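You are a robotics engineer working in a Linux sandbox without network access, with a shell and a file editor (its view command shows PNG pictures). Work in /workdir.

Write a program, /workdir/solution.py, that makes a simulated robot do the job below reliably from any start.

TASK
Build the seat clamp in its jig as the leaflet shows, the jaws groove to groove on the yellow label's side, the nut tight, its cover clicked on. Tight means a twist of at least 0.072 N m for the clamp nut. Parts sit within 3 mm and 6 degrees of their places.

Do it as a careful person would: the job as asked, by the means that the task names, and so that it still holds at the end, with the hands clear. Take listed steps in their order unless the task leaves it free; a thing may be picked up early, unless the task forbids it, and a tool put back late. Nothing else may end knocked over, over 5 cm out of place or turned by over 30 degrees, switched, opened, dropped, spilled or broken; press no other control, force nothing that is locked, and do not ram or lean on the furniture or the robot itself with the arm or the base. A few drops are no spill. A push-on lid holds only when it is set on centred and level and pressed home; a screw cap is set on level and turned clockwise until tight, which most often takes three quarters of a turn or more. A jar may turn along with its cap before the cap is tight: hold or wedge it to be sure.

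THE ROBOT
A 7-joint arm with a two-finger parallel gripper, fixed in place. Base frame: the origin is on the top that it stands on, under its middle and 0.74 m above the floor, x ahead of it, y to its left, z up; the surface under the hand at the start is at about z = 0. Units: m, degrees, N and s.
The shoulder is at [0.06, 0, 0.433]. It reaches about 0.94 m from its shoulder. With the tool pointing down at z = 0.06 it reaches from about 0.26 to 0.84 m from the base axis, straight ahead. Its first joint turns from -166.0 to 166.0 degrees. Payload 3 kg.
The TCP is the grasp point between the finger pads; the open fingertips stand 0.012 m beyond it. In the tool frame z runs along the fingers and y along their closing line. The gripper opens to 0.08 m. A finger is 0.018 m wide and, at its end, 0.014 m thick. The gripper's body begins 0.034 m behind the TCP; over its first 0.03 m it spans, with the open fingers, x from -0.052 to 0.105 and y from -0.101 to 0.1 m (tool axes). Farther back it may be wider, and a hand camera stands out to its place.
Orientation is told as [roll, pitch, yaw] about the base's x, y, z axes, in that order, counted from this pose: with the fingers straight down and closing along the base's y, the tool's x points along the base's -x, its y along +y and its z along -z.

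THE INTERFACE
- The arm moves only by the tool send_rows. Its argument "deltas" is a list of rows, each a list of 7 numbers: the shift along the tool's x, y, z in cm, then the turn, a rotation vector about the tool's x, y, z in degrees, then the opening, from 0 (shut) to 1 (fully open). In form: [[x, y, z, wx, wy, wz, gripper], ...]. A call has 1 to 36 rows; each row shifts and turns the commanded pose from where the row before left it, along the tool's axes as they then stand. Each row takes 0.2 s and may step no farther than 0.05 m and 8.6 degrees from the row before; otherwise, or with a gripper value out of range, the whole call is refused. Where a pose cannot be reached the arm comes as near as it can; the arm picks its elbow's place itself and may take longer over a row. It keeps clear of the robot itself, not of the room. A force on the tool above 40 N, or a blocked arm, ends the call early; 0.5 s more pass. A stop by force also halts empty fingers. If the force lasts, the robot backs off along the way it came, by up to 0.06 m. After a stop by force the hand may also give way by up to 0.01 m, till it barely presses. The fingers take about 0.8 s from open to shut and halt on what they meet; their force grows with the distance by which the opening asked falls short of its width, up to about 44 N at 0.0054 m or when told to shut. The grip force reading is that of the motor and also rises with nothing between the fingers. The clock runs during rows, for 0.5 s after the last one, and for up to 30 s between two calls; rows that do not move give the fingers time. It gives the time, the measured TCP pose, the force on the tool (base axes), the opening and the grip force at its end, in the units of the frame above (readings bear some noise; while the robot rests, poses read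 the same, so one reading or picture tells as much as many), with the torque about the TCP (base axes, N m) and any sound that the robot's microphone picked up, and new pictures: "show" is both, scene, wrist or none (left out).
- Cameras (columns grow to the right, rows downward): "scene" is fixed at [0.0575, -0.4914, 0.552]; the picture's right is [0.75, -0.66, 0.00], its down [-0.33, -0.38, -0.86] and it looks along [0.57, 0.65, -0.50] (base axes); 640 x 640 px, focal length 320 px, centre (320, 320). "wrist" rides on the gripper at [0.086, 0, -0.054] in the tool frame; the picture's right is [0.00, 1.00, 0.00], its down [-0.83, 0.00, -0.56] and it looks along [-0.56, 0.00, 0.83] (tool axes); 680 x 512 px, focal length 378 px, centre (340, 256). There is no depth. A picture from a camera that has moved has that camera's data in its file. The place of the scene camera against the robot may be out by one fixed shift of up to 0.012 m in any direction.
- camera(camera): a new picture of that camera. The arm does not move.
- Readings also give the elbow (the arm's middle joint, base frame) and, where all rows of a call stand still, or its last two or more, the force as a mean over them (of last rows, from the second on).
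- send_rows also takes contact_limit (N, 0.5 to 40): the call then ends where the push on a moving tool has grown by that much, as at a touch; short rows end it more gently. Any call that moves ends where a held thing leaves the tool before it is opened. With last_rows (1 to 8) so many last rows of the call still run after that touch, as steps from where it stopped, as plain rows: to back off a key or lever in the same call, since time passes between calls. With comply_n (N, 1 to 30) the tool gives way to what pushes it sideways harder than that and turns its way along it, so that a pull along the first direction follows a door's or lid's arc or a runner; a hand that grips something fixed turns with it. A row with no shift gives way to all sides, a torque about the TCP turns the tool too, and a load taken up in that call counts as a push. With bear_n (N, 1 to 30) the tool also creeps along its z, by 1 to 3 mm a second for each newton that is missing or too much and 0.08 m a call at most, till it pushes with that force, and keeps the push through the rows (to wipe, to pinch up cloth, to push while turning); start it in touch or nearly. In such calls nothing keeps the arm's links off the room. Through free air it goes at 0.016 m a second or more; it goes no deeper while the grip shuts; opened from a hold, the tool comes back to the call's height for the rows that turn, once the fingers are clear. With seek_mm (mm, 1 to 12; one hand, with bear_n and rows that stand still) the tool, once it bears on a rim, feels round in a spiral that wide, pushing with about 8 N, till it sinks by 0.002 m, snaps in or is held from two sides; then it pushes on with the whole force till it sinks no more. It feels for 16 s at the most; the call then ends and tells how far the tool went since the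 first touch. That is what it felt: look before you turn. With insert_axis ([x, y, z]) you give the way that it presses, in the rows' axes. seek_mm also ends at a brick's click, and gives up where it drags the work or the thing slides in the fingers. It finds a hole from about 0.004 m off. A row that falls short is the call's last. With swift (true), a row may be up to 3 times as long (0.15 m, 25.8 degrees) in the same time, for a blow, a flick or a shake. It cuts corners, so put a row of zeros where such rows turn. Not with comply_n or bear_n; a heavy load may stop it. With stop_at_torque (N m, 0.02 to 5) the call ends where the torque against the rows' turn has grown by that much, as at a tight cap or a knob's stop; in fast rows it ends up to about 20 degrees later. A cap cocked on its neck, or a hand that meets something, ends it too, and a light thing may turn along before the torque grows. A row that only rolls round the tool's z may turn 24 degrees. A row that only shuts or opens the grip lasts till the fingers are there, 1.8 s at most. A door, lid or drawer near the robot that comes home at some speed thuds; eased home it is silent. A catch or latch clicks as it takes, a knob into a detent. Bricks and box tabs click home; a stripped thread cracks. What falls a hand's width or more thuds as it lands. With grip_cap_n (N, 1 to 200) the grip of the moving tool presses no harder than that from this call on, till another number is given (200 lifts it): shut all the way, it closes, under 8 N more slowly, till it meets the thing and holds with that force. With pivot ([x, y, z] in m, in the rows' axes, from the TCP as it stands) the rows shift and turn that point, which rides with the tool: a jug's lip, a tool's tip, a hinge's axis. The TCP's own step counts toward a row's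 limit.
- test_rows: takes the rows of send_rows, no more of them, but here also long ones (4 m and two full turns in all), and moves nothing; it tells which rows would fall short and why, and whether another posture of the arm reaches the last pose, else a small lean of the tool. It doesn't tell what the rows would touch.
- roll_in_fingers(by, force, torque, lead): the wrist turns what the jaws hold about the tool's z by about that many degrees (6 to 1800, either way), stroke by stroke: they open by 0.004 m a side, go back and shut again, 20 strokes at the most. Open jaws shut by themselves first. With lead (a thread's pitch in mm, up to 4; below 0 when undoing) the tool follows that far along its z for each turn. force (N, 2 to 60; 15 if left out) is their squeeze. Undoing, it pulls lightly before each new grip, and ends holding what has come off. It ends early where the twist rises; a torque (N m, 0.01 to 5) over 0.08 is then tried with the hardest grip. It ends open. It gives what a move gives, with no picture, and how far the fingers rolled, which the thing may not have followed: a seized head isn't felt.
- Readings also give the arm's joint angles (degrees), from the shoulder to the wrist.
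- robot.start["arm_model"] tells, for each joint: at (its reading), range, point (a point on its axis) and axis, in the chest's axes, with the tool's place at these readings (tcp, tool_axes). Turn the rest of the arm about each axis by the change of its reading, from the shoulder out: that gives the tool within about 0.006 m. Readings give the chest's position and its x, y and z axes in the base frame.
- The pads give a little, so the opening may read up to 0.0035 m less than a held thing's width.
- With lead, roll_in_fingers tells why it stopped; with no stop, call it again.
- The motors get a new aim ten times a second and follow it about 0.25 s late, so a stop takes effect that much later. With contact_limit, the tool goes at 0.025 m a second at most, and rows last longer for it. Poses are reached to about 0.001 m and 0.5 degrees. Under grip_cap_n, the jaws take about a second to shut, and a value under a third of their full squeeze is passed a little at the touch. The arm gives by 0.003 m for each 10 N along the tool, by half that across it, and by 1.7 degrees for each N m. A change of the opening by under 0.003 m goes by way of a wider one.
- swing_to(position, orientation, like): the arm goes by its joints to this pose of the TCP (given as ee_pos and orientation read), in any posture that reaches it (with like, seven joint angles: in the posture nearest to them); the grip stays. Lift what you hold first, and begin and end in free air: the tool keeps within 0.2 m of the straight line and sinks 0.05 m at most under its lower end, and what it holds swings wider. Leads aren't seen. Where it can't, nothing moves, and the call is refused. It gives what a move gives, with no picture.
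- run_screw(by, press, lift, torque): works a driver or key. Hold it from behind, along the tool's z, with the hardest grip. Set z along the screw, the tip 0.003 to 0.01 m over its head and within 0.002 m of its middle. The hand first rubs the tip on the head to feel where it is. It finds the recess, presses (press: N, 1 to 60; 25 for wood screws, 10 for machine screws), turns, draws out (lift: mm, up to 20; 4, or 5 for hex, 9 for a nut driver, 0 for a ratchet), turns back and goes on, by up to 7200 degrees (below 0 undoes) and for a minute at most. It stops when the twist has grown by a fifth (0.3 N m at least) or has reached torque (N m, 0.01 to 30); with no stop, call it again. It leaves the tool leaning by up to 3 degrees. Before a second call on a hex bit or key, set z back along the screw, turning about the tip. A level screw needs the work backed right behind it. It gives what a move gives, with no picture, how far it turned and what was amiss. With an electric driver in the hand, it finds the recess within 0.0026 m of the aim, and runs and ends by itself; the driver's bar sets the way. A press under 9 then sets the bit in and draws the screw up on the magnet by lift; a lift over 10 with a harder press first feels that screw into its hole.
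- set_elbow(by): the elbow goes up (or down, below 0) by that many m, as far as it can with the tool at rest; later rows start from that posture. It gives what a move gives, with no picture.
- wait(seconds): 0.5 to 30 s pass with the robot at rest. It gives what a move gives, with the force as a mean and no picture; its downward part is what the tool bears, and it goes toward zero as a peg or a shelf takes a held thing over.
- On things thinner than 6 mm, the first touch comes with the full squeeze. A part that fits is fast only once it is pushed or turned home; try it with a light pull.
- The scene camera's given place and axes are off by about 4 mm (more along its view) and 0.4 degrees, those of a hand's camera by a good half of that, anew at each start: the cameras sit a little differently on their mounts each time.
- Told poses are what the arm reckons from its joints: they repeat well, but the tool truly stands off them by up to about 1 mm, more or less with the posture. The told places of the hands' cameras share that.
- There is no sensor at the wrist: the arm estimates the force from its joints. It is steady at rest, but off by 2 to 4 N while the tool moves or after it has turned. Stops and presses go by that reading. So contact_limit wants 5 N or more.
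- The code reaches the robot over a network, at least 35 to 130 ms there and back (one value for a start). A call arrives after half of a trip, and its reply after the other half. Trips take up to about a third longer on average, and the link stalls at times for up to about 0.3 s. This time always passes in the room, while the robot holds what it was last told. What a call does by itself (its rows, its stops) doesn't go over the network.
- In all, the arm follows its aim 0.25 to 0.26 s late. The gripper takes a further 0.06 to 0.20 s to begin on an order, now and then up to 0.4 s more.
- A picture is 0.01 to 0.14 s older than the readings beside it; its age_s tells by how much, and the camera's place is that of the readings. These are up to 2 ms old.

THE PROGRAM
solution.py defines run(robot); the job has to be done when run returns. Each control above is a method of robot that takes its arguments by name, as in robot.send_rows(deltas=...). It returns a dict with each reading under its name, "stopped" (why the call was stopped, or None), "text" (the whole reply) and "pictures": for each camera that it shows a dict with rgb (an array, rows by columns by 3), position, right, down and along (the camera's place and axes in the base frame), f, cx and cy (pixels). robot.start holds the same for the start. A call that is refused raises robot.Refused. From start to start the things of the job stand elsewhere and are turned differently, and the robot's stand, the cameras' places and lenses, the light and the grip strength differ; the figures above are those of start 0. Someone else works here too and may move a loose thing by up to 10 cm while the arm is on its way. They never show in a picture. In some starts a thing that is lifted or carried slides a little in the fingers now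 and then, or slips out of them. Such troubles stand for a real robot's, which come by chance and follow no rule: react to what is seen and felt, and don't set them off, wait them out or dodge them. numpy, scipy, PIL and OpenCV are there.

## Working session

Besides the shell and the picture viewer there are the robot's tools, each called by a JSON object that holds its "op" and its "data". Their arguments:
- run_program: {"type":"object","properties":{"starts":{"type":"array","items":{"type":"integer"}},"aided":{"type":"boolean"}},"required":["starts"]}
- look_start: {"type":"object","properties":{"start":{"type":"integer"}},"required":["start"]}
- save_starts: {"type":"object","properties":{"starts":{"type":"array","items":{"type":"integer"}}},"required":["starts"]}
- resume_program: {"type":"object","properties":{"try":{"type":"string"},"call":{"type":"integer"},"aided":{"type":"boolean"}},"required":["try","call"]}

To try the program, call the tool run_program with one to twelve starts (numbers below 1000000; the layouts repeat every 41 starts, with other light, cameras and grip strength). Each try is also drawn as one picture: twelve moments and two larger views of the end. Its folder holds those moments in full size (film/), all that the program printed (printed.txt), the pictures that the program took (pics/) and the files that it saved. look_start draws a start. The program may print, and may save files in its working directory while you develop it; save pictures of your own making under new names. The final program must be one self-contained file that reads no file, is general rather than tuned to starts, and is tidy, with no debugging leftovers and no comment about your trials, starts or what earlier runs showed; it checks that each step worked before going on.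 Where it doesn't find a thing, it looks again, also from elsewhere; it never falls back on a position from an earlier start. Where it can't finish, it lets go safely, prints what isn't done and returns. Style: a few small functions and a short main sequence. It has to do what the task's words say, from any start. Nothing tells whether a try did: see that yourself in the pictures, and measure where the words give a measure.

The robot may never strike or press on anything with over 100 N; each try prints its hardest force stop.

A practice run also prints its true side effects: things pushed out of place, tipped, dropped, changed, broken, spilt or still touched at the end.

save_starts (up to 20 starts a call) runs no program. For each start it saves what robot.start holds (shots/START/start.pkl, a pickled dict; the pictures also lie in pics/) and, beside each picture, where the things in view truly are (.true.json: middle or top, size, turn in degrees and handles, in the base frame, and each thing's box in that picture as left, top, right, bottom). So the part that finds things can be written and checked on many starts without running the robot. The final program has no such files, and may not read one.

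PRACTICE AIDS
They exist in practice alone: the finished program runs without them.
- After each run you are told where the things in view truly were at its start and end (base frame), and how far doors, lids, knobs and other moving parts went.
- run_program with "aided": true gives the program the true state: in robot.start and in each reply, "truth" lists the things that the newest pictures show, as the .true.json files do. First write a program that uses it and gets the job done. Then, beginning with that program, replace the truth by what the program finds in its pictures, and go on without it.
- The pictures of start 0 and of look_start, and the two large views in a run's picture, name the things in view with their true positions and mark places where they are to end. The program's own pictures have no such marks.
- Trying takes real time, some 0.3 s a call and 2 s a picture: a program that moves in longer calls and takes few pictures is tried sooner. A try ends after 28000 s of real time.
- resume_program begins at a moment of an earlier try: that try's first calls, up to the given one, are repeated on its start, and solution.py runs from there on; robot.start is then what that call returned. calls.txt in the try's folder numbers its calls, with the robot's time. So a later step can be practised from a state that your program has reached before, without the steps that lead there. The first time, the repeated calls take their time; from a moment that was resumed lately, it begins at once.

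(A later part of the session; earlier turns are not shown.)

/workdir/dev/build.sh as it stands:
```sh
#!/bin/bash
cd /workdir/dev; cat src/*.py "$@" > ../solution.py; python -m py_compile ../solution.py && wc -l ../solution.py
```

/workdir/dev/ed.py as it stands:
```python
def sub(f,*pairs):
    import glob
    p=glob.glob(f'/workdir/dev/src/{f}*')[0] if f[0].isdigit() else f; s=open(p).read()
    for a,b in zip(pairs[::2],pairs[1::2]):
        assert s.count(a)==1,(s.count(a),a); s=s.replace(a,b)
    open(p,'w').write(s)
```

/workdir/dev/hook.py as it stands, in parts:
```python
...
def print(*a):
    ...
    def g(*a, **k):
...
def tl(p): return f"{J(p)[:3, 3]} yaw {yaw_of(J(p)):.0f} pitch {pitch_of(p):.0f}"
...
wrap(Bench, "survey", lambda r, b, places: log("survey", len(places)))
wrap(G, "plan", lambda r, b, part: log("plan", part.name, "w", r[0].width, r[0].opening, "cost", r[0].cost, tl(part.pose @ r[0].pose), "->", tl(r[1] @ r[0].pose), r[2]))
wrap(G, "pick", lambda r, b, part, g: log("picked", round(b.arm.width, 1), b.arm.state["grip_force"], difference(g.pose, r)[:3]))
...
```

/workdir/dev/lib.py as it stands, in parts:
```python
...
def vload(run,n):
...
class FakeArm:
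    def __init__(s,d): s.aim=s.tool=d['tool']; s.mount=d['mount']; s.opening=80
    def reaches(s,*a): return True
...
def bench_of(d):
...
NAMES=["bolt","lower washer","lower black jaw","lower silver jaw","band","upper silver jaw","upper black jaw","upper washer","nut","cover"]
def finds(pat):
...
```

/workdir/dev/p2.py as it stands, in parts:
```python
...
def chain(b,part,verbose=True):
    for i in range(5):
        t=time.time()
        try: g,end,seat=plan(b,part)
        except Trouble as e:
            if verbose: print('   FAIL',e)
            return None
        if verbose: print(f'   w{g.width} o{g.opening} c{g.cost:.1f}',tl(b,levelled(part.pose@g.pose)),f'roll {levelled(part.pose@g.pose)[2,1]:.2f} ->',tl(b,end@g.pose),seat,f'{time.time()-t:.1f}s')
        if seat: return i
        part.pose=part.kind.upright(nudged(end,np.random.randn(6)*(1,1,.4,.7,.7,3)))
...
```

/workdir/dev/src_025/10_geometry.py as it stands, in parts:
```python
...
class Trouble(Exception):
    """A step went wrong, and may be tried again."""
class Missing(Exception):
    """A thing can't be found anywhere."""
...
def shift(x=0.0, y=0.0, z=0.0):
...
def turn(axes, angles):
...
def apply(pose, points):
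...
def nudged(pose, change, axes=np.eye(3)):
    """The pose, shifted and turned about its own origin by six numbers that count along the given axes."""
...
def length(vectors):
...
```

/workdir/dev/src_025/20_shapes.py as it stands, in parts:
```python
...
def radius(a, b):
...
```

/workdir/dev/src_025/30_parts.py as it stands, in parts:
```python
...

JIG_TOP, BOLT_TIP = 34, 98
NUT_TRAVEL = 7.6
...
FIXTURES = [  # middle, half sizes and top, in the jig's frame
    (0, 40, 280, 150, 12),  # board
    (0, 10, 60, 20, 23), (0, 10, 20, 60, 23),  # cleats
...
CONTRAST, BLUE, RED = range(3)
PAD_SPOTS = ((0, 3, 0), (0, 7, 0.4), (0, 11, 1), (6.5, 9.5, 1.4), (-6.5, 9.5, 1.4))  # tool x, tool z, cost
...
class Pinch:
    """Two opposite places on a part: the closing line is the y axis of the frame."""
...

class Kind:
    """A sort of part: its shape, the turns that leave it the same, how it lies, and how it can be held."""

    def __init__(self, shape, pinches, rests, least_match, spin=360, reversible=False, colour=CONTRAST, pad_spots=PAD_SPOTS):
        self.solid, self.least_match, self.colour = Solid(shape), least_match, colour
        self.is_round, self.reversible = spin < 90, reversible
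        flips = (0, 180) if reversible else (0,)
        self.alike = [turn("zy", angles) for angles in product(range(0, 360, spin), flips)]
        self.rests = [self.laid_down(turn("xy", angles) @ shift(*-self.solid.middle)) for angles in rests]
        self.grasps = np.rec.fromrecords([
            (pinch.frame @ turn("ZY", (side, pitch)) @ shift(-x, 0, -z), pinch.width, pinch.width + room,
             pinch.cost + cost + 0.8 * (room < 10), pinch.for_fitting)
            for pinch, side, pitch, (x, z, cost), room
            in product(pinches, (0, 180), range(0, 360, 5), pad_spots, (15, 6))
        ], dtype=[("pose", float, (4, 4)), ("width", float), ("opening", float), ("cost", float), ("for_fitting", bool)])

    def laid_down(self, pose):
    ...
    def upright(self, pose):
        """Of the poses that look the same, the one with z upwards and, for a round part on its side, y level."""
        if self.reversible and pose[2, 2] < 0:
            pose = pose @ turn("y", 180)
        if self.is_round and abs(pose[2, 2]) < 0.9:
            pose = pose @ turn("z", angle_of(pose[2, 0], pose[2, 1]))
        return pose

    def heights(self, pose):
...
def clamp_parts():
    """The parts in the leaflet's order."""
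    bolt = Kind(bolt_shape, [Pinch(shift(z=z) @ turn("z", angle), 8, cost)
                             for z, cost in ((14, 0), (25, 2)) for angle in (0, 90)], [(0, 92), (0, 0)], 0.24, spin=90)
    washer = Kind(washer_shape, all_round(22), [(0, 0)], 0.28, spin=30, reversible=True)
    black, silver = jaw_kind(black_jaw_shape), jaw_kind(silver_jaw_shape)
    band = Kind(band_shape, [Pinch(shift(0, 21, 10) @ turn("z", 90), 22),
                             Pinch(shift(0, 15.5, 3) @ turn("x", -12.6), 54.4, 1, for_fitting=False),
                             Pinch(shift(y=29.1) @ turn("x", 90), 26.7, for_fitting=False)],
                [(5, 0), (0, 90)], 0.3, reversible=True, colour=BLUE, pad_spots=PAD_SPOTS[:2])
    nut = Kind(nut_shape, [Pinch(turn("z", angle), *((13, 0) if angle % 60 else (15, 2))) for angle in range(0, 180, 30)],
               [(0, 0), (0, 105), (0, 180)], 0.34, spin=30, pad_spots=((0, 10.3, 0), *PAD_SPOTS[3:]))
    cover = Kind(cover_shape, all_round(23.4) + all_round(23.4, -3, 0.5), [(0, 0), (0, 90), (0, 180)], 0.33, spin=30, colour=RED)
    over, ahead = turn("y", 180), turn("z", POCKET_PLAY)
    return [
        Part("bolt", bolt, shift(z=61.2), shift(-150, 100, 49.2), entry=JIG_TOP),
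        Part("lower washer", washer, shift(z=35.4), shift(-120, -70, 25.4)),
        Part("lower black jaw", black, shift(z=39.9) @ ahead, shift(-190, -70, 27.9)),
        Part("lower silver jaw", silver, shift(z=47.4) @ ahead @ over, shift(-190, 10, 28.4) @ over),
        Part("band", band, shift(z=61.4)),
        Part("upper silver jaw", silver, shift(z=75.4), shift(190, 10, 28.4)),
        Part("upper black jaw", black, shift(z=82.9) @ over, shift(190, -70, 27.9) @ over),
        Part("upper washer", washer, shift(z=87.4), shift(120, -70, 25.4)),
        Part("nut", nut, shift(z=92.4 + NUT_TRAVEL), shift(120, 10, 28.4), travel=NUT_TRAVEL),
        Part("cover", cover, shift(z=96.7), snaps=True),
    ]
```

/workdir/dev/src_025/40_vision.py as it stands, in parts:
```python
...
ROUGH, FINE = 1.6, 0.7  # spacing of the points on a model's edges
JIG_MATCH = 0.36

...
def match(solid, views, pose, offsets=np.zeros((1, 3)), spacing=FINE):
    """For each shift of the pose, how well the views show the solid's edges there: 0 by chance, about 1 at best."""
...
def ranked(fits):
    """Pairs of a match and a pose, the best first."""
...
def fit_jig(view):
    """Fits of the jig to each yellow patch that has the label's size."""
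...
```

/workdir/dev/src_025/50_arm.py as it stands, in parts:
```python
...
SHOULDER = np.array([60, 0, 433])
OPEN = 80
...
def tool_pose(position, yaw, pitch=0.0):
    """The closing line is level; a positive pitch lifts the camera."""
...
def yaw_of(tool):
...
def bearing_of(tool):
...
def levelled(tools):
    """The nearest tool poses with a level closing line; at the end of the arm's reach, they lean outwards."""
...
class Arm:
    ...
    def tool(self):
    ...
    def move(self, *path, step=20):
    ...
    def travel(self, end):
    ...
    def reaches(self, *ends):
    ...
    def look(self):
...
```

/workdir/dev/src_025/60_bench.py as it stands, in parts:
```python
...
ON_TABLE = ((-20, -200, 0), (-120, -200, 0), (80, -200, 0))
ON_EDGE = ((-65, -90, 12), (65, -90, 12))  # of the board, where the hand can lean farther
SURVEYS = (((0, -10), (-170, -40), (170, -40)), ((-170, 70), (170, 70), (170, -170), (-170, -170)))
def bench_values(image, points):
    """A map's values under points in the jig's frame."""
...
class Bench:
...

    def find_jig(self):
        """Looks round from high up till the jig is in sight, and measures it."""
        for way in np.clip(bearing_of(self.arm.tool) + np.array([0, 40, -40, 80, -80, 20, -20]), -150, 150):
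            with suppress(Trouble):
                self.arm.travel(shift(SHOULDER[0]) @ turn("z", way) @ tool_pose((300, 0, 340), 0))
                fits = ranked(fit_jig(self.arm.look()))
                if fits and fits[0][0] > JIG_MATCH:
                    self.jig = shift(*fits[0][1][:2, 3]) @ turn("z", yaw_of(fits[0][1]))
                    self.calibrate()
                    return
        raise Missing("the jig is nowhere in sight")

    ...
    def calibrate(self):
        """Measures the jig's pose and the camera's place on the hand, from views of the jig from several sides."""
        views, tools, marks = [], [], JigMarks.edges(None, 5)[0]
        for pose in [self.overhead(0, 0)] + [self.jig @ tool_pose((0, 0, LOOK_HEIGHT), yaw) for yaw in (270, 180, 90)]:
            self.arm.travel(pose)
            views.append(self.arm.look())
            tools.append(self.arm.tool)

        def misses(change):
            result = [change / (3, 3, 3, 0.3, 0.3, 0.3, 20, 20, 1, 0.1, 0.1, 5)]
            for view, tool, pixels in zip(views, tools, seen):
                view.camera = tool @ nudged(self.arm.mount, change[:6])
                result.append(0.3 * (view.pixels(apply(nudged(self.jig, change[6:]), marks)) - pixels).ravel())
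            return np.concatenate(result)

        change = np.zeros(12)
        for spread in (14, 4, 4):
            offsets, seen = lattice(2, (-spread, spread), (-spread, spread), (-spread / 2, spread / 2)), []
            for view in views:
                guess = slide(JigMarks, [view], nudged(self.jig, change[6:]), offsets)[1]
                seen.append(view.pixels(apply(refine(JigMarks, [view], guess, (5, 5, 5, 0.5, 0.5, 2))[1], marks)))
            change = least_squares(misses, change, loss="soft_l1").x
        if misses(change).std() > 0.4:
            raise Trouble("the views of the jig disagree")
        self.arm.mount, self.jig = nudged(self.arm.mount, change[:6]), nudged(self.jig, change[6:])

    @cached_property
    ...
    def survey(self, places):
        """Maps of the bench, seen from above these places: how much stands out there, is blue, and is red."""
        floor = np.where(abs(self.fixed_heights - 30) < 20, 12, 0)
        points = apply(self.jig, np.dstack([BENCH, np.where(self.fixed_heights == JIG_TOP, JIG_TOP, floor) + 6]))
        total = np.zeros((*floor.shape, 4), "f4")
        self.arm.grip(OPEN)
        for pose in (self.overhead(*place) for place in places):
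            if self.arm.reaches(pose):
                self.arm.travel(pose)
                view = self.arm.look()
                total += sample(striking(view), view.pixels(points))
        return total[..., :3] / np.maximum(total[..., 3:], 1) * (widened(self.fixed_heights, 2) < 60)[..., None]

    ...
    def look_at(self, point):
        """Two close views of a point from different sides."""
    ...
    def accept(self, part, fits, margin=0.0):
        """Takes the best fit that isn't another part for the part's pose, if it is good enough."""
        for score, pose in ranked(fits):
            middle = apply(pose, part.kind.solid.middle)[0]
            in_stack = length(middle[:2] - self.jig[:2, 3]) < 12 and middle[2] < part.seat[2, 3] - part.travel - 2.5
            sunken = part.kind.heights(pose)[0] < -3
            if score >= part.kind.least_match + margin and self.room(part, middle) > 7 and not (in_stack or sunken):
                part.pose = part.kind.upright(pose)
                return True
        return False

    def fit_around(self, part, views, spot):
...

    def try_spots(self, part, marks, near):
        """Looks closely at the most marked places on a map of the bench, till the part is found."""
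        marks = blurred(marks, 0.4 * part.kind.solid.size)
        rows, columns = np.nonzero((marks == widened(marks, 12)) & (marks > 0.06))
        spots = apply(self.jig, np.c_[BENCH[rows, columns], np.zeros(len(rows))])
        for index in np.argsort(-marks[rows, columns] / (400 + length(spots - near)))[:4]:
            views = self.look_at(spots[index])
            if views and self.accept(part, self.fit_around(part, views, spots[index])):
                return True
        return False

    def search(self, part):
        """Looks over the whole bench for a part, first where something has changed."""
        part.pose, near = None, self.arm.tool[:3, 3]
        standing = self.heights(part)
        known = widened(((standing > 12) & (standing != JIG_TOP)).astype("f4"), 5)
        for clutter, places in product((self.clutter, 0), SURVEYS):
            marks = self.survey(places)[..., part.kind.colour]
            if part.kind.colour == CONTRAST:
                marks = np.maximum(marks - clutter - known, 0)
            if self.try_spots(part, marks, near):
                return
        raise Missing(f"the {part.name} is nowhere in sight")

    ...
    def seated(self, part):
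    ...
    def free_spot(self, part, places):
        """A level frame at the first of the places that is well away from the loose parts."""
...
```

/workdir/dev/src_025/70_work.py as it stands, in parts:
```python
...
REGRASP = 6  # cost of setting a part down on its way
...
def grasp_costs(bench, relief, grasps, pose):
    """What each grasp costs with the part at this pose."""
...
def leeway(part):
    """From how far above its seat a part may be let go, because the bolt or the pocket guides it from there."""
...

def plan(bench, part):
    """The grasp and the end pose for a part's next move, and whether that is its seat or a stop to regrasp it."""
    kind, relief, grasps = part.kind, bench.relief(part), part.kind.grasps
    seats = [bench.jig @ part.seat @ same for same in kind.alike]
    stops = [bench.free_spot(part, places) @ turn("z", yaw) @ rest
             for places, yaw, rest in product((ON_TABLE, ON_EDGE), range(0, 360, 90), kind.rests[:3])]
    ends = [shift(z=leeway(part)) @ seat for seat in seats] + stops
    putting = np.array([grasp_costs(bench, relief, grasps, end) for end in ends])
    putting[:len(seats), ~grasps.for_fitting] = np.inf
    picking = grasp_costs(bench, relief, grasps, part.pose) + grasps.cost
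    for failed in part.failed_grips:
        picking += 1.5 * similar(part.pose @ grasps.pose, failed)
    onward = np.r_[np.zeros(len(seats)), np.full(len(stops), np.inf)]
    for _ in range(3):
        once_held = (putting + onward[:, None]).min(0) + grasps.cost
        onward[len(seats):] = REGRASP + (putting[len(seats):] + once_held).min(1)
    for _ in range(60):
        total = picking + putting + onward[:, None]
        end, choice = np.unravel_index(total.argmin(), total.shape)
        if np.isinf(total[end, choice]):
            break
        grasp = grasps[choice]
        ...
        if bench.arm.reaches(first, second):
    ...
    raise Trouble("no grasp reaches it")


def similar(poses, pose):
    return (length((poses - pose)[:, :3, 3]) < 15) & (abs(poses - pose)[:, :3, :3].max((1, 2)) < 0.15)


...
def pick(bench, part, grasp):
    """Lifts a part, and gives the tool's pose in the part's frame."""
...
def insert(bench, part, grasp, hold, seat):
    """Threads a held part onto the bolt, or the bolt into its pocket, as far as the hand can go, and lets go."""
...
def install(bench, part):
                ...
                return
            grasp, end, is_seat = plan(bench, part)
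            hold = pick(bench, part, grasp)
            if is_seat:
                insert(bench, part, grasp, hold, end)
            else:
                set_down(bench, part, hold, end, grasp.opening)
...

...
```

```bash
cd /workdir/dev; python - <<'E'
from ed import sub
import glob
sub('30','''class Kind:
''','''def grasps_at(pinches, pad_spots):
    """The tool's poses in a part's frame for each pinch, lean and spot on the pads, with a wide and a narrow opening."""
    ways = [(turn("ZY", (side, pitch)) @ shift(-x, 0, -z), cost)
            for side, pitch, (x, z, cost) in product((0, 180), range(0, 360, 5), pad_spots)]
    return np.rec.fromrecords([
        (pinch.frame @ way, pinch.width, pinch.width + room, pinch.cost + cost + cramp, pinch.for_fitting)
        for pinch, (way, cost), (room, cramp) in product(pinches, ways, ((15, 0), (6, 0.8)))
    ], dtype=[("pose", float, (4, 4)), ("width", float), ("opening", float), ("cost", float), ("for_fitting", bool)])


class Kind:
''','''        self.grasps = np.rec.fromrecords([
            (pinch.frame @ turn("ZY", (side, pitch)) @ shift(-x, 0, -z), pinch.width, pinch.width + room,
             pinch.cost + cost + 0.8 * (room < 10), pinch.for_fitting)
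            for pinch, side, pitch, (x, z, cost), room
            in product(pinches, (0, 180), range(0, 360, 5), pad_spots, (15, 6))
        ], dtype=[("pose", float, (4, 4)), ("width", float), ("opening", float), ("cost", float), ("for_fitting", bool)])
''','''        self.grasps = grasps_at(pinches, pads)
''','colour=CONTRAST, pad_spots=PAD_SPOTS','colour=CONTRAST, pads=PAD_SPOTS','pad_spots=PAD_SPOTS[:2]','pads=PAD_SPOTS[:2]','pad_spots=((0, 10.3','pads=((0, 10.3',
'''the one with z upwards and, for a round part on its side, y level."""
        if self.reversible and pose[2, 2] < 0:''','''the one with z up or x down and, for a round part on its side, y level."""
        if self.reversible and pose[2, 2] < pose[2, 0]:''',
'[(0, 92), (0, 0)], 0.24','[(0, 92), (0, 0)], 0.27',
'JIG_TOP, BOLT_TIP = 34, 98','BOARD_TOP, JIG_TOP, BOLT_TIP = 12, 34, 98','(0, 40, 280, 150, 12),  # board','(0, 40, 280, 150, BOARD_TOP),')
sub('40','JIG_MATCH = 0.36','JIG_MATCH = 0.36')
sub('60','''                self.arm.travel(shift(SHOULDER[0]) @ turn("z", way) @ tool_pose((300, 0, 340), 0))
                fits = ranked(fit_jig(self.arm.look()))
                if fits and fits[0][0] > JIG_MATCH:
                    self.jig = shift(*fits[0][1][:2, 3]) @ turn("z", yaw_of(fits[0][1]))
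                    self.calibrate()
                    return
''','''                self.sight_jig(shift(SHOULDER[0]) @ turn("z", way) @ tool_pose((300, 0, 340), 0))
                label = self.jig @ shift(y=-30)
                self.sight_jig(tool_pose((*label[:2, 3], 250), bearing_of(label)) @ shift(70))
                self.calibrate()
                return
''','''    def find_jig(self):''','''    def sight_jig(self, tool):
        self.arm.travel(tool)
        fits = ranked(fit_jig(self.arm.look()))
        if not fits or fits[0][0] < JIG_MATCH:
            raise Trouble("the jig isn't in this view")
        self.jig = shift(*fits[0][1][:2, 3]) @ turn("z", yaw_of(fits[0][1]))

    def find_jig(self):''','''        if misses(change).std() > 0.4:
            raise Trouble("the views of the jig disagree")
        self.arm.mount, self.jig = nudged(self.arm.mount, change[:6]), nudged(self.jig, change[6:])
''','''        self.jig = nudged(self.jig, change[6:])
        if misses(change).std() > 0.4 or match(JigMarks, views, self.jig)[0] < 1.2 * JIG_MATCH:
            raise Trouble("the views of the jig disagree")
        self.arm.mount = nudged(self.arm.mount, change[:6])
''','''            sunken = part.kind.heights(pose)[0] < -3
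            if score >= part.kind.least_match + margin and self.room(part, middle) > 7 and not (in_stack or sunken):
                part.pose = part.kind.upright(pose)
''','''            skin = apply(inv(self.jig) @ pose, part.kind.solid.skin)
            sunk = min(bench_values(self.fixed_heights, skin).min(), BOARD_TOP) - skin[:, 2].min()
            if score >= part.kind.least_match + margin and self.room(part, middle) > 7 and sunk < 3.5 and not in_stack:
                part.pose = part.kind.upright(shift(z=max(sunk, 0)) @ pose)
''','''    def try_spots(self, part, marks, near):
        """Looks closely at the most marked places on a map of the bench, till the part is found."""
''','''    def try_spots(self, part, marks, near):
        """Looks closely at the most marked places on a map of the bench till the part is found, and gives the fits."""
''','''        for index in np.argsort(-marks[rows, columns] / (400 + length(spots - near)))[:4]:
            views = self.look_at(spots[index])
            if views and self.accept(part, self.fit_around(part, views, spots[index])):
                return True
        return False
''','''        fits = []
        for spot in spots[np.argsort(-marks[rows, columns] / (400 + length(spots - near)))[:4]]:
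            views = self.look_at(spot)
            fits += self.fit_around(part, views, spot) if views else []
            if self.accept(part, fits):
                break
        return fits
''','part.pose, near = None, self.arm.tool[:3, 3]','part.pose, near, fits = None, self.arm.tool[:3, 3], []',
'''            if self.try_spots(part, marks, near):
                return
        raise Missing(f"the {part.name} is nowhere in sight")''','''            fits += self.try_spots(part, marks, near)
            if part.pose is not None:
                return
        if not self.accept(part, fits, -0.04):
            raise Missing(f"the {part.name} is nowhere in sight")''',
'ON_EDGE = ((-65, -90, 12), (65, -90, 12))','ON_EDGE = ((-65, -90, BOARD_TOP), (65, -90, BOARD_TOP))','< 20, 12, 0)','< 20, BOARD_TOP, 0)','(standing > 12)','(standing > BOARD_TOP)')
p=glob.glob('src/70*')[0]; s=open(p).read()
a,b=s.index('def plan('),s.index('def similar(')
s=s[:a]+'''def fitting_moves(bench, relief, part):
    """Grasps, end poses at the seat or at stops for a new grasp, and what each pair costs till the part is seated."""
    kind, grasps = part.kind, part.kind.grasps
    seats = [shift(z=leeway(part)) @ bench.jig @ part.seat @ same for same in kind.alike]
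    stops = [bench.free_spot(part, places) @ turn("z", yaw) @ rest
             for places, yaw, rest in product((ON_TABLE, ON_EDGE), range(0, 360, 90), kind.rests[:3])]
    costs = fitting = np.where(grasps.for_fitting, [grasp_costs(bench, relief, grasps, end) for end in seats], np.inf)
    stopping = np.array([grasp_costs(bench, relief, grasps, end) for end in stops])
    for _ in range(3):
        onward = REGRASP + (stopping + grasps.cost + costs.min(0)).min(1)
        costs = np.vstack([fitting, stopping + onward[:, None]])
    return grasps, seats + stops, costs


def clearing_moves(bench, relief, part):
    """Likewise, for makeshift grasps across the part as it happens to lie, which only carry it into the open."""
    pinches = []
    for frame in (inv(part.pose) @ turn("z", yaw) for yaw in range(0, 180, 12)):
        skin = apply(inv(frame), part.kind.solid.skin)
        one, other = (skin[abs(skin[:, 1] - y) < 0.7].mean(0) for y in (skin[:, 1].min(), skin[:, 1].max()))
        x, width, z = other - one
        if width < OPEN - 15:
            pinches.append(Pinch(frame @ shift(*(one + other) / 2), width, 10 * radius(x, z) / width))
    grasps = grasps_at(pinches, [(x, z, abs(x) / 6 + z / 8) for x, z in product((0, 6.5, -6.5), (6, 11))])
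    rest = part.kind.laid_down(shift(*-part.middle) @ part.pose)
    stops = [bench.free_spot(part, ON_TABLE) @ turn("z", yaw) @ rest for yaw in range(0, 360, 90)]
    return grasps, stops, np.array([grasp_costs(bench, relief, grasps, end) for end in stops])


def plan(bench, part):
    """The grasp and the end pose for a part's next move."""
    relief = bench.relief(part)
    for moves in (fitting_moves, clearing_moves):
        grasps, ends, putting = moves(bench, relief, part)
        picking = grasp_costs(bench, relief, grasps, part.pose) + grasps.cost
        for failed in part.failed_grips:
            picking += 1.5 * similar(part.pose @ grasps.pose, failed)
        for _ in range(60):
            end, choice = np.unravel_index((picking + putting).argmin(), putting.shape)
            if np.isinf(picking[choice] + putting[end, choice]):
                break
            grasp = grasps[choice]
            first, second = levelled(part.pose @ grasp.pose), levelled(ends[end] @ grasp.pose)
            if bench.arm.reaches(first, second):
                return grasp, ends[end]
            (putting[end] if bench.arm.reaches(first) else picking)[similar(grasps.pose, grasp.pose)] = np.inf
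    raise Trouble("no grasp reaches it")


'''+s[b:]
open(p,'w').write(s)
sub('70','''            grasp, end, is_seat = plan(bench, part)
            hold = pick(bench, part, grasp)
            if is_seat:
                insert(bench, part, grasp, hold, end)
''','''            grasp, end = plan(bench, part)
            hold = pick(bench, part, grasp)
            if length((end - bench.jig)[:2, 3]) < 1:
                insert(bench, part, grasp, hold, shift(z=-leeway(part)) @ end)
''')
sub('hook.py',', tl(r[1] @ r[0].pose), r[2])',', tl(r[1] @ r[0].pose))')
sub('p2.py','try: g,end,seat=plan(b,part)','try: g,end=plan(b,part); seat=length((end-b.jig)[:2,3])<1')
E
cat > p3.py <<'E'
from p2 import *
for run,n,k in (('026_start9',102,6),('026_start13',103,6),('026_start10',87,4),('026_start10',30,1),('026_start10',40,1)):
    d=vload(run,n); b=bench_of(d); part=b.parts[k]; part.pose=part.kind.upright(part.pose); print(run,part.name); chain(b,part)
E
OMP_NUM_THREADS=1 python p3.py 2>&1 | tail -30
```

```text
026_start9 upper black jaw
Traceback (most recent call last):
  File "/workdir/dev/p3.py", line 3, in <module>
    d=vload(run,n); b=bench_of(d); part=b.parts[k]; part.pose=part.kind.upright(part.pose); print(run,part.name); chain(b,part)
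                                                                                                                  ~~~~~^^^^^^^^
  File "/workdir/dev/p2.py", line 5, in chain
    try: g,end=plan(b,part); seat=length((end-b.jig)[:2,3])<1
               ~~~~^^^^^^^^
  File "/workdir/dev/src/70_work.py", line 56, in plan
    grasps, ends, putting = moves(bench, relief, part)
                            ~~~~~^^^^^^^^^^^^^^^^^^^^^
  File "/workdir/dev/src/70_work.py", line 27, in fitting_moves
    stops = [bench.free_spot(part, places) @ turn("z", yaw) @ rest
             ~~~~~~~~~~~~~~~^^^^^^^^^^^^^^
  File "/workdir/dev/src/60_bench.py", line 245, in free_spot
    return max((self.jig @ shift(*place) for place in places), key=lambda spot: self.room(part, spot[:3, 3]))
  File "/workdir/dev/src/60_bench.py", line 245, in <lambda>
    return max((self.jig @ shift(*place) for place in places), key=lambda spot: self.room(part, spot[:3, 3]))
                                                                                ~~~~~~~~~^^^^^^^^^^^^^^^^^^^
  File "/workdir/dev/src/60_bench.py", line 131, in room
    return min([130] + [length(other.middle - point) for other in self.others(part) if not self.seated(other)])
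                                                                                           ~~~~~~~~~~~^^^^^^^
  File "/workdir/dev/src/60_bench.py", line 238, in seated
    if part.snaps and self.arm.heard_snap:
                      ^^^^^^^^^^^^^^^^^^^
AttributeError: 'FakeArm' object has no attribute 'heard_snap'
```

```bash
cd /workdir/dev; sed -i "s/s.opening=80/s.opening=80; s.heard_snap=False/" lib.py; OMP_NUM_THREADS=1 python p3.py 2>&1 | tail -30
```

```text
026_start9 upper black jaw
   w33.202549822238325 o48.202549822238325 c2.4 [116.5  -0.6  34.7] yaw -132 pitch -5 roll -0.00 -> [-118.1 -201.4   22.5] yaw 138 pitch -5 False 2.4s
   w33.7 o48.7 c1.8 [-124.1 -195.8   22. ] yaw 145 pitch 46 roll 0.00 -> [-120.  -197.2   14.1] yaw -90 pitch -15 False 1.0s
   w30.0 o45.0 c1.4 [-121.5 -199.6   15.3] yaw 177 pitch -30 roll 0.00 -> [ -65.  -101.5   26.6] yaw -90 pitch 60 False 1.0s
   w30.0 o45.0 c0.4 [-62.1 -87.9  33.7] yaw 88 pitch 25 roll 0.00 -> [ 0.   3.3 94.5] yaw -90 pitch -65 True 0.9s
026_start13 upper black jaw
   w37.459071388064146 o43.459071388064146 c2.4 [35.9  6.6 48.5] yaw 159 pitch -0 roll -0.00 -> [ -21.6 -203.    14.8] yaw 114 pitch 0 False 2.3s
   w30.0 o45.0 c1.0 [ -21.1 -199.    14.3] yaw -9 pitch 1 roll -0.00 -> [  0.   -3.  102.5] yaw 90 pitch 0 True 0.9s
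026_start10 band
   w54.4 o69.4 c1.4 [-64.6 -95.4  28.6] yaw 103 pitch -30 roll 0.00 -> [-65.  -96.1  30.6] yaw -90 pitch 60 False 0.5s
   w22.0 o37.0 c0.0 [-70.2 -93.6  37.2] yaw -173 pitch -4 roll -0.00 -> [ 0.  21.  94.7] yaw 90 pitch 0 True 0.4s
026_start10 lower washer
   w21.57179020301828 o36.57179020301828 c2.5 [-70.4 -29.2  25.2] yaw -177 pitch -5 roll -0.00 -> [ -24.1 -196.3   12.5] yaw 138 pitch -5 False 3.6s
   w22.0 o37.0 c1.0 [ -20.1 -200.6   11.5] yaw 113 pitch -0 roll 0.00 -> [  0.  -0. 105.] yaw 90 pitch 0 True 2.7s
026_start10 lower washer
   w21.645022399062725 o36.645022399062725 c2.8 [-68.2 -29.7  25.6] yaw -165 pitch -15 roll -0.00 -> [ -23.  -198.3   13.7] yaw 150 pitch -15 False 3.9s
   w22.0 o37.0 c1.0 [ -18.5 -198.8   12. ] yaw 117 pitch 0 roll 0.00 -> [  0.  -0. 105.] yaw 90 pitch 0 True 2.3s
```

```bash
cd /workdir/dev; cat > p4.py <<'E'
from p2 import *
np.random.seed(int(sys.argv[1]))
F={}
for run,n,k in finds(sys.argv[2]): F[k]=F.get(k) if k in F and F[k][1]>13 else (run,n)
for k in (0,1,2,3,4,5,6,7,8,9):
    res=[]
    for i in range(10):
        d=vload(*F[k]); b=bench_of(d); part=b.parts[k]; H=b.heights(part)
        while 1:
            ri=np.random.randint(len(part.kind.rests)); r=part.kind.rests[ri]
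            p=shift(*np.random.randn(2)*(70,45))@turn('z',np.random.rand()*360)@r; g=bench_values(H,apply(p,part.kind.solid.skin))
            if np.ptp(g)<0.5 and g.max()<35: break
        part.pose=part.kind.upright(b.jig@shift(z=g.max())@p); c=chain(b,part,False)
        res.append(c if c is not None else (ri,p[:2,3].round().tolist()))
    print(NAMES[k],res,flush=True)
E
(OMP_NUM_THREADS=1 timeout 560 python p4.py 1 025_start21 > o1.txt 2>&1 &); OMP_NUM_THREADS=1 timeout 560 python p4.py 2 025_start4; cat o1.txt
```

```text
bolt [0, 1, 0, 0, 0, 0, 0, 0, 0, 0]
lower washer [1, 0, 1, 1, 1, (0, [-3.0, -16.0]), 0, 0, 0, 0]
lower black jaw [2, 1, 0, 0, 0, 2, 1, 1, 2, 1]
lower silver jaw [1, 1, 2, 3, 4, 4, 0, 2, 0, 1]
band [1, 2, 2, 1, 3, 0, 1, 1, 0, 2]
upper silver jaw [4, 4, 1, 1, 0, 0, 2, 4, 2, 1]
upper black jaw [1, 0, 0, 1, 0, 2, 1, 1, 0, 0]
upper washer [0, 0, 0, 0, 0, 0, 0, 0, 0, 0]
nut [0, 2, 2, 0, 2, 0, 1, 4, 0, 3]
cover [0, 0, 3, 0, 1, 0, 1, 2, 0, 1]
bolt [0, 0, 0, 0, 0, 0, 0, 0, 0, 0]
lower washer [0, 0, 0, 0, 1, 0, 0, (0, [20.0, -3.0]), 0, 1]
lower black jaw [4, 1, 2, 0, 0, 1, 2, (4, [77.0, 12.0]), 1, 0]
lower silver jaw [0, 1, 0, 4, 0, 0, 0, 4, 4, 1]
band [1, 3, 2, 2, 0, 2, 0, 1, 1, 2]
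upper silver jaw [1, 1, 0, 2, 4, 1, 0, 0, 0, 1]
upper black jaw [0, 0, 3, 0, 1, 1, 2, 2, 1, 0]
upper washer [0, 0, 1, 1, 0, 0, (0, [-64.0, -28.0]), 0, 0, 0]
nut [2, 0, 0, 0, 0, 4, 3, 1, 1, 0]
cover [1, 0, 0, 1, 1, 0, 0, 0, 0, 2]
```

```bash
cd /workdir/dev; python - <<'E'
from ed import sub
sub('70','product((0, 6.5, -6.5), (6, 11))','product((0, 7.5, -7.5), (6, 11))')
E
./build.sh hook.py drop.py
```

```text
1288 ../solution.py
```

{"op": "run_program", "data": {"starts": [15,18,22,23,24,28,29,30], "aided": true}}

```text
start 15: the program ran to its end; ended at 131 s after 54 calls; force stops 0; side effects: none; picture: runs/027_start15/film.png
truly, at the start (base frame, m): square bolt middle [0.682, 0.237, 0.049], turned -135.0 degrees; washer middle [0.541, 0.336, 0.025], turned -135.0 degrees; black jaw middle [0.589, 0.387, 0.028], turned -135.0 degrees; silver jaw middle [0.646, 0.33, 0.028], turned 45.0 degrees; post band middle [0.549, 0.459, 0.012], turned -9.0 degrees; silver jaw middle [0.377, 0.062, 0.028], turned -135.0 degrees; black jaw middle [0.32, 0.118, 0.028], turned 45.0 degrees; washer middle [0.371, 0.166, 0.025], turned -135.0 degrees; clamp nut middle [0.428, 0.11, 0.028], turned -135.0 degrees; nut cover middle [0.336, 0.318, 0.007], turned 2.0 degrees; clamp jig middle [0.513, 0.194, 0.033], turned -135.0 degrees
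truly, at the end (base frame, m): square bolt middle [0.682, 0.237, 0.049], turned -135.0 degrees; washer middle [0.541, 0.336, 0.025], turned -135.0 degrees; silver jaw middle [0.646, 0.33, 0.028], turned 45.0 degrees; post band middle [0.549, 0.459, 0.012], turned -9.0 degrees; silver jaw middle [0.377, 0.062, 0.028], turned -135.0 degrees; black jaw middle [0.32, 0.118, 0.028], turned 45.0 degrees; washer middle [0.371, 0.166, 0.025], turned -135.0 degrees; clamp nut middle [0.428, 0.11, 0.028], turned -135.0 degrees; nut cover middle [0.336, 0.318, 0.007], turned 2.0 degrees; clamp jig middle [0.513, 0.194, 0.033], turned -135.0 degrees; clamp work board middle [0.534, 0.173, 0.015], turned -135.0 degrees; clamp leaflet middle [0.756, 0.009, 0.133], turned -133.0 degrees
Not done: bolt, lower washer, lower black jaw, lower silver jaw, band, upper silver jaw, upper black jaw, upper washer, nut, cover (the jig is nowhere in sight)

start 18: the program ran to its end; ended at 133 s after 54 calls; force stops 0; side effects: none; picture: runs/027_start18/film.png
truly, at the start (base frame, m): square bolt middle [0.682, 0.237, 0.049], turned -135.0 degrees; washer middle [0.541, 0.336, 0.025], turned -135.0 degrees; black jaw middle [0.589, 0.387, 0.028], turned -135.0 degrees; silver jaw middle [0.646, 0.33, 0.028], turned 45.0 degrees; post band middle [0.53, -0.015, 0.024], turned -21.0 degrees; silver jaw middle [0.377, 0.061, 0.028], turned -135.0 degrees; black jaw middle [0.32, 0.118, 0.028], turned 45.0 degrees; washer middle [0.371, 0.166, 0.025], turned -135.0 degrees; clamp nut middle [0.428, 0.11, 0.028], turned -135.0 degrees; nut cover middle [0.405, -0.057, 0.019], turned -136.0 degrees; clamp jig middle [0.513, 0.194, 0.033], turned -135.0 degrees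; clamp work board middle [0.534, 0.173, 0.015], turned -135.0 degrees
truly, at the end (base frame, m): square bolt middle [0.682, 0.237, 0.049], turned -135.0 degrees; washer middle [0.541, 0.336, 0.025], turned -135.0 degrees; black jaw middle [0.589, 0.387, 0.028], turned -135.0 degrees; silver jaw middle [0.646, 0.33, 0.028], turned 45.0 degrees; post band middle [0.53, -0.015, 0.024], turned -21.0 degrees; silver jaw middle [0.377, 0.061, 0.028], turned -135.0 degrees; black jaw middle [0.32, 0.118, 0.028], turned 45.0 degrees; washer middle [0.371, 0.166, 0.025], turned -135.0 degrees; clamp nut middle [0.428, 0.11, 0.028], turned -135.0 degrees; nut cover middle [0.405, -0.057, 0.019], turned -136.0 degrees; clamp jig middle [0.513, 0.194, 0.033], turned -135.0 degrees; clamp work board middle [0.534, 0.173, 0.015], turned -135.0 degrees; clamp leaflet middle [0.745, 0.01, 0.133], turned -136.0 degrees
Not done: bolt, lower washer, lower black jaw, lower silver jaw, band, upper silver jaw, upper black jaw, upper washer, nut, cover (the jig is nowhere in sight)

start 22: the program ran to its end; ended at 69 s after 31 calls; force stops 0; side effects: none; picture: runs/027_start22/film.png
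truly, at the start (base frame, m): square bolt middle [0.647, 0.343, 0.049], turned -135.0 degrees; washer middle [0.506, 0.442, 0.025], turned -135.0 degrees; black jaw middle [0.554, 0.493, 0.028], turned -135.0 degrees; silver jaw middle [0.61, 0.436, 0.028], turned 45.0 degrees; post band middle [0.583, 0.172, 0.024], turned 50.0 degrees; silver jaw middle [0.342, 0.168, 0.028], turned -135.0 degrees; black jaw middle [0.285, 0.224, 0.028], turned 45.0 degrees; washer middle [0.336, 0.272, 0.025], turned -135.0 degrees; clamp nut middle [0.392, 0.216, 0.028], turned -135.0 degrees; nut cover middle [0.561, 0.134, 0.019], turned 98.0 degrees; clamp jig middle [0.477, 0.3, 0.033], turned -135.0 degrees; clamp work board middle [0.499, 0.279, 0.015], turned -135.0 degrees
truly, at the end (base frame, m): square bolt middle [0.647, 0.343, 0.049], turned -135.0 degrees; washer middle [0.506, 0.442, 0.025], turned -135.0 degrees; black jaw middle [0.554, 0.493, 0.028], turned -135.0 degrees; silver jaw middle [0.61, 0.436, 0.028], turned 45.0 degrees; post band middle [0.583, 0.172, 0.024], turned 50.0 degrees; silver jaw middle [0.342, 0.168, 0.028], turned -135.0 degrees; black jaw middle [0.285, 0.224, 0.028], turned 45.0 degrees; washer middle [0.336, 0.272, 0.025], turned -135.0 degrees; clamp nut middle [0.392, 0.216, 0.028], turned -135.0 degrees; nut cover middle [0.561, 0.134, 0.019], turned 98.0 degrees
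Not done: bolt, lower washer, lower black jaw, lower silver jaw, band, upper silver jaw, upper black jaw, upper washer, nut, cover (the jig is nowhere in sight)

start 23: the program ran to its end; ended at 524 s after 322 calls; force stops 0; side effects: pressed on leaflet ledges with the arm or base; picture: runs/027_start23/film.png
truly, at the start (base frame, m): square bolt middle [0.612, 0.378, 0.049], turned -135.0 degrees; washer middle [0.47, 0.477, 0.025], turned -135.0 degrees; black jaw middle [0.518, 0.528, 0.028], turned -135.0 degrees; silver jaw middle [0.575, 0.472, 0.028], turned 45.0 degrees; post band middle [0.43, 0.165, 0.024], turned -50.0 degrees; silver jaw middle [0.306, 0.203, 0.028], turned -135.0 degrees; black jaw middle [0.25, 0.259, 0.028], turned 45.0 degrees; washer middle [0.301, 0.308, 0.025], turned -135.0 degrees; clamp nut middle [0.357, 0.251, 0.028], turned -135.0 degrees; nut cover middle [0.508, 0.151, 0.019], turned -4.0 degrees; clamp jig middle [0.442, 0.336, 0.033], turned -135.0 degrees; clamp work board middle [0.463, 0.315, 0.015], turned -135.0 degrees; clamp leaflet middle [0.671, 0.127, 0.133], turned -135.0 degrees
truly, at the end (base frame, m): square bolt middle [0.435, 0.343, 0.061], turned -45.0 degrees; black jaw middle [0.433, 0.343, 0.04], turned -134.0 degrees; silver jaw middle [0.569, 0.362, 0.029], turned 136.0 degrees; post band middle [0.43, 0.165, 0.024], turned -50.0 degrees; silver jaw middle [0.306, 0.203, 0.028], turned -135.0 degrees; black jaw middle [0.25, 0.259, 0.028], turned 45.0 degrees; washer middle [0.301, 0.308, 0.025], turned -135.0 degrees; clamp nut middle [0.357, 0.251, 0.028], turned -135.0 degrees; nut cover middle [0.508, 0.151, 0.019], turned -4.0 degrees; clamp jig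 middle [0.442, 0.336, 0.033], turned -135.0 degrees; clamp work board middle [0.463, 0.315, 0.015], turned -135.0 degrees; clamp leaflet middle [0.671, 0.127, 0.133], turned -135.0 degrees
Not installed lower silver jaw the lower silver jaw would not go into its place
Not done: lower silver jaw, band, upper silver jaw, upper black jaw, upper washer, nut, cover (the lower silver jaw would not go into its place)

start 24: the program ran to its end; ended at 99 s after 44 calls; force stops 0; side effects: none; picture: runs/027_start24/film.png
truly, at the start (base frame, m): square bolt middle [0.753, 0.237, 0.049], turned -135.0 degrees; washer middle [0.612, 0.336, 0.025], turned -135.0 degrees; black jaw middle [0.66, 0.387, 0.028], turned -135.0 degrees; silver jaw middle [0.716, 0.33, 0.028], turned 45.0 degrees; post band middle [0.713, 0.185, 0.024], turned -128.0 degrees; silver jaw middle [0.448, 0.061, 0.028], turned -135.0 degrees; black jaw middle [0.391, 0.118, 0.028], turned 45.0 degrees; washer middle [0.442, 0.166, 0.025], turned -135.0 degrees; clamp nut middle [0.499, 0.109, 0.028], turned -135.0 degrees; nut cover middle [0.808, 0.231, 0.019], turned -17.0 degrees; clamp leaflet middle [0.772, -0.041, 0.133], turned -135.0 degrees; clamp jig middle [0.583, 0.194, 0.033], turned -135.0 degrees; clamp work board middle [0.605, 0.173, 0.015], turned -135.0 degrees
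truly, at the end (base frame, m): square bolt middle [0.753, 0.237, 0.049], turned -135.0 degrees; black jaw middle [0.66, 0.387, 0.028], turned -135.0 degrees; silver jaw middle [0.716, 0.33, 0.028], turned 45.0 degrees; post band middle [0.713, 0.185, 0.024], turned -128.0 degrees; silver jaw middle [0.448, 0.061, 0.028], turned -135.0 degrees; black jaw middle [0.391, 0.118, 0.028], turned 45.0 degrees; clamp nut middle [0.499, 0.109, 0.028], turned -135.0 degrees; nut cover middle [0.808, 0.231, 0.019], turned -17.0 degrees
Not done: bolt, lower washer, lower black jaw, lower silver jaw, band, upper silver jaw, upper black jaw, upper washer, nut, cover (the jig is nowhere in sight)

start 28: the program ran to its end; ended at 126 s after 54 calls; force stops 0; side effects: none; picture: runs/027_start28/film.png
truly, at the start (base frame, m): square bolt middle [0.682, 0.307, 0.049], turned -135.0 degrees; washer middle [0.541, 0.406, 0.025], turned -135.0 degrees; black jaw middle [0.589, 0.457, 0.028], turned -135.0 degrees; silver jaw middle [0.646, 0.401, 0.028], turned 45.0 degrees; post band middle [0.755, 0.352, 0.024], turned 56.0 degrees; silver jaw middle [0.377, 0.132, 0.028], turned -135.0 degrees; black jaw middle [0.32, 0.189, 0.028], turned 45.0 degrees; washer middle [0.371, 0.237, 0.025], turned -135.0 degrees; clamp nut middle [0.428, 0.18, 0.028], turned -135.0 degrees; nut cover middle [0.234, 0.231, 0.007], turned -97.0 degrees; clamp jig middle [0.513, 0.265, 0.033], turned -135.0 degrees; clamp work board middle [0.534, 0.244, 0.015], turned -135.0 degrees
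truly, at the end (base frame, m): square bolt middle [0.682, 0.307, 0.049], turned -135.0 degrees; washer middle [0.541, 0.406, 0.025], turned -135.0 degrees; black jaw middle [0.589, 0.457, 0.028], turned -135.0 degrees; silver jaw middle [0.646, 0.401, 0.028], turned 45.0 degrees; post band middle [0.755, 0.352, 0.024], turned 56.0 degrees; silver jaw middle [0.377, 0.132, 0.028], turned -135.0 degrees; black jaw middle [0.32, 0.189, 0.028], turned 45.0 degrees; washer middle [0.371, 0.237, 0.025], turned -135.0 degrees; clamp nut middle [0.428, 0.18, 0.028], turned -135.0 degrees; nut cover middle [0.234, 0.231, 0.007], turned -97.0 degrees; clamp jig middle [0.513, 0.265, 0.033], turned -135.0 degrees; clamp work board middle [0.534, 0.244, 0.015], turned -135.0 degrees; clamp leaflet middle [0.703, 0.028, 0.133], turned -136.0 degrees
Not done: bolt, lower washer, lower black jaw, lower silver jaw, band, upper silver jaw, upper black jaw, upper washer, nut, cover (the jig is nowhere in sight)

start 29: the program ran to its end; ended at 67 s after 25 calls; force stops 0; side effects: pressed on leaflet ledges with the arm or base; picture: runs/027_start29/film.png
truly, at the start (base frame, m): square bolt middle [0.612, 0.378, 0.049], turned -135.0 degrees; washer middle [0.47, 0.477, 0.025], turned -135.0 degrees; black jaw middle [0.518, 0.528, 0.028], turned -135.0 degrees; silver jaw middle [0.575, 0.472, 0.028], turned 45.0 degrees; post band middle [0.594, 0.558, 0.024], turned 179.0 degrees; silver jaw middle [0.306, 0.203, 0.028], turned -135.0 degrees; black jaw middle [0.25, 0.259, 0.028], turned 45.0 degrees; washer middle [0.301, 0.308, 0.025], turned -135.0 degrees; clamp nut middle [0.357, 0.251, 0.028], turned -135.0 degrees; nut cover middle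 [0.472, 0.191, 0.019], turned -172.0 degrees
truly, at the end (base frame, m): square bolt middle [0.612, 0.378, 0.049], turned -135.0 degrees; washer middle [0.47, 0.477, 0.025], turned -135.0 degrees; black jaw middle [0.518, 0.528, 0.028], turned -135.0 degrees; silver jaw middle [0.575, 0.472, 0.028], turned 45.0 degrees; post band middle [0.594, 0.558, 0.024], turned 179.0 degrees; silver jaw middle [0.306, 0.203, 0.028], turned -135.0 degrees; black jaw middle [0.25, 0.259, 0.028], turned 45.0 degrees; washer middle [0.301, 0.308, 0.025], turned -135.0 degrees; clamp nut middle [0.357, 0.251, 0.028], turned -135.0 degrees; nut cover middle [0.472, 0.191, 0.019], turned -172.0 degrees; clamp jig middle [0.442, 0.336, 0.033], turned -135.0 degrees; clamp work board middle [0.463, 0.315, 0.015], turned -135.0 degrees; clamp leaflet middle [0.668, 0.128, 0.133], turned -133.0 degrees
Not done: bolt, lower washer, lower black jaw, lower silver jaw, band, upper silver jaw, upper black jaw, upper washer, nut, cover (the jig is nowhere in sight)

start 30: the program ran to its end; ended at 137 s after 54 calls; force stops 0; side effects: none; picture: runs/027_start30/film.png
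truly, at the start (base frame, m): square bolt middle [0.647, 0.343, 0.049], turned -135.0 degrees; washer middle [0.506, 0.442, 0.025], turned -135.0 degrees; black jaw middle [0.554, 0.493, 0.028], turned -135.0 degrees; silver jaw middle [0.61, 0.436, 0.028], turned 45.0 degrees; post band middle [0.316, 0.342, 0.012], turned 150.0 degrees; silver jaw middle [0.342, 0.168, 0.028], turned -135.0 degrees; black jaw middle [0.285, 0.224, 0.028], turned 45.0 degrees; washer middle [0.336, 0.272, 0.025], turned -135.0 degrees; clamp nut middle [0.392, 0.216, 0.028], turned -135.0 degrees; nut cover middle [0.397, 0.335, 0.019], turned 175.0 degrees
truly, at the end (base frame, m): square bolt middle [0.647, 0.343, 0.049], turned -135.0 degrees; washer middle [0.506, 0.442, 0.025], turned -135.0 degrees; black jaw middle [0.554, 0.493, 0.028], turned -135.0 degrees; silver jaw middle [0.61, 0.436, 0.028], turned 45.0 degrees; post band middle [0.316, 0.342, 0.012], turned 150.0 degrees; silver jaw middle [0.342, 0.168, 0.028], turned -135.0 degrees; black jaw middle [0.285, 0.224, 0.028], turned 45.0 degrees; washer middle [0.336, 0.272, 0.025], turned -135.0 degrees; clamp nut middle [0.392, 0.216, 0.028], turned -135.0 degrees; nut cover middle [0.397, 0.335, 0.019], turned 175.0 degrees; clamp jig middle [0.477, 0.3, 0.033], turned -135.0 degrees; clamp work board middle [0.499, 0.279, 0.015], turned -135.0 degrees; clamp leaflet middle [0.697, 0.094, 0.133], turned -134.0 degrees
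Not done: bolt, lower washer, lower black jaw, lower silver jaw, band, upper silver jaw, upper black jaw, upper washer, nut, cover (the jig is nowhere in sight)
```

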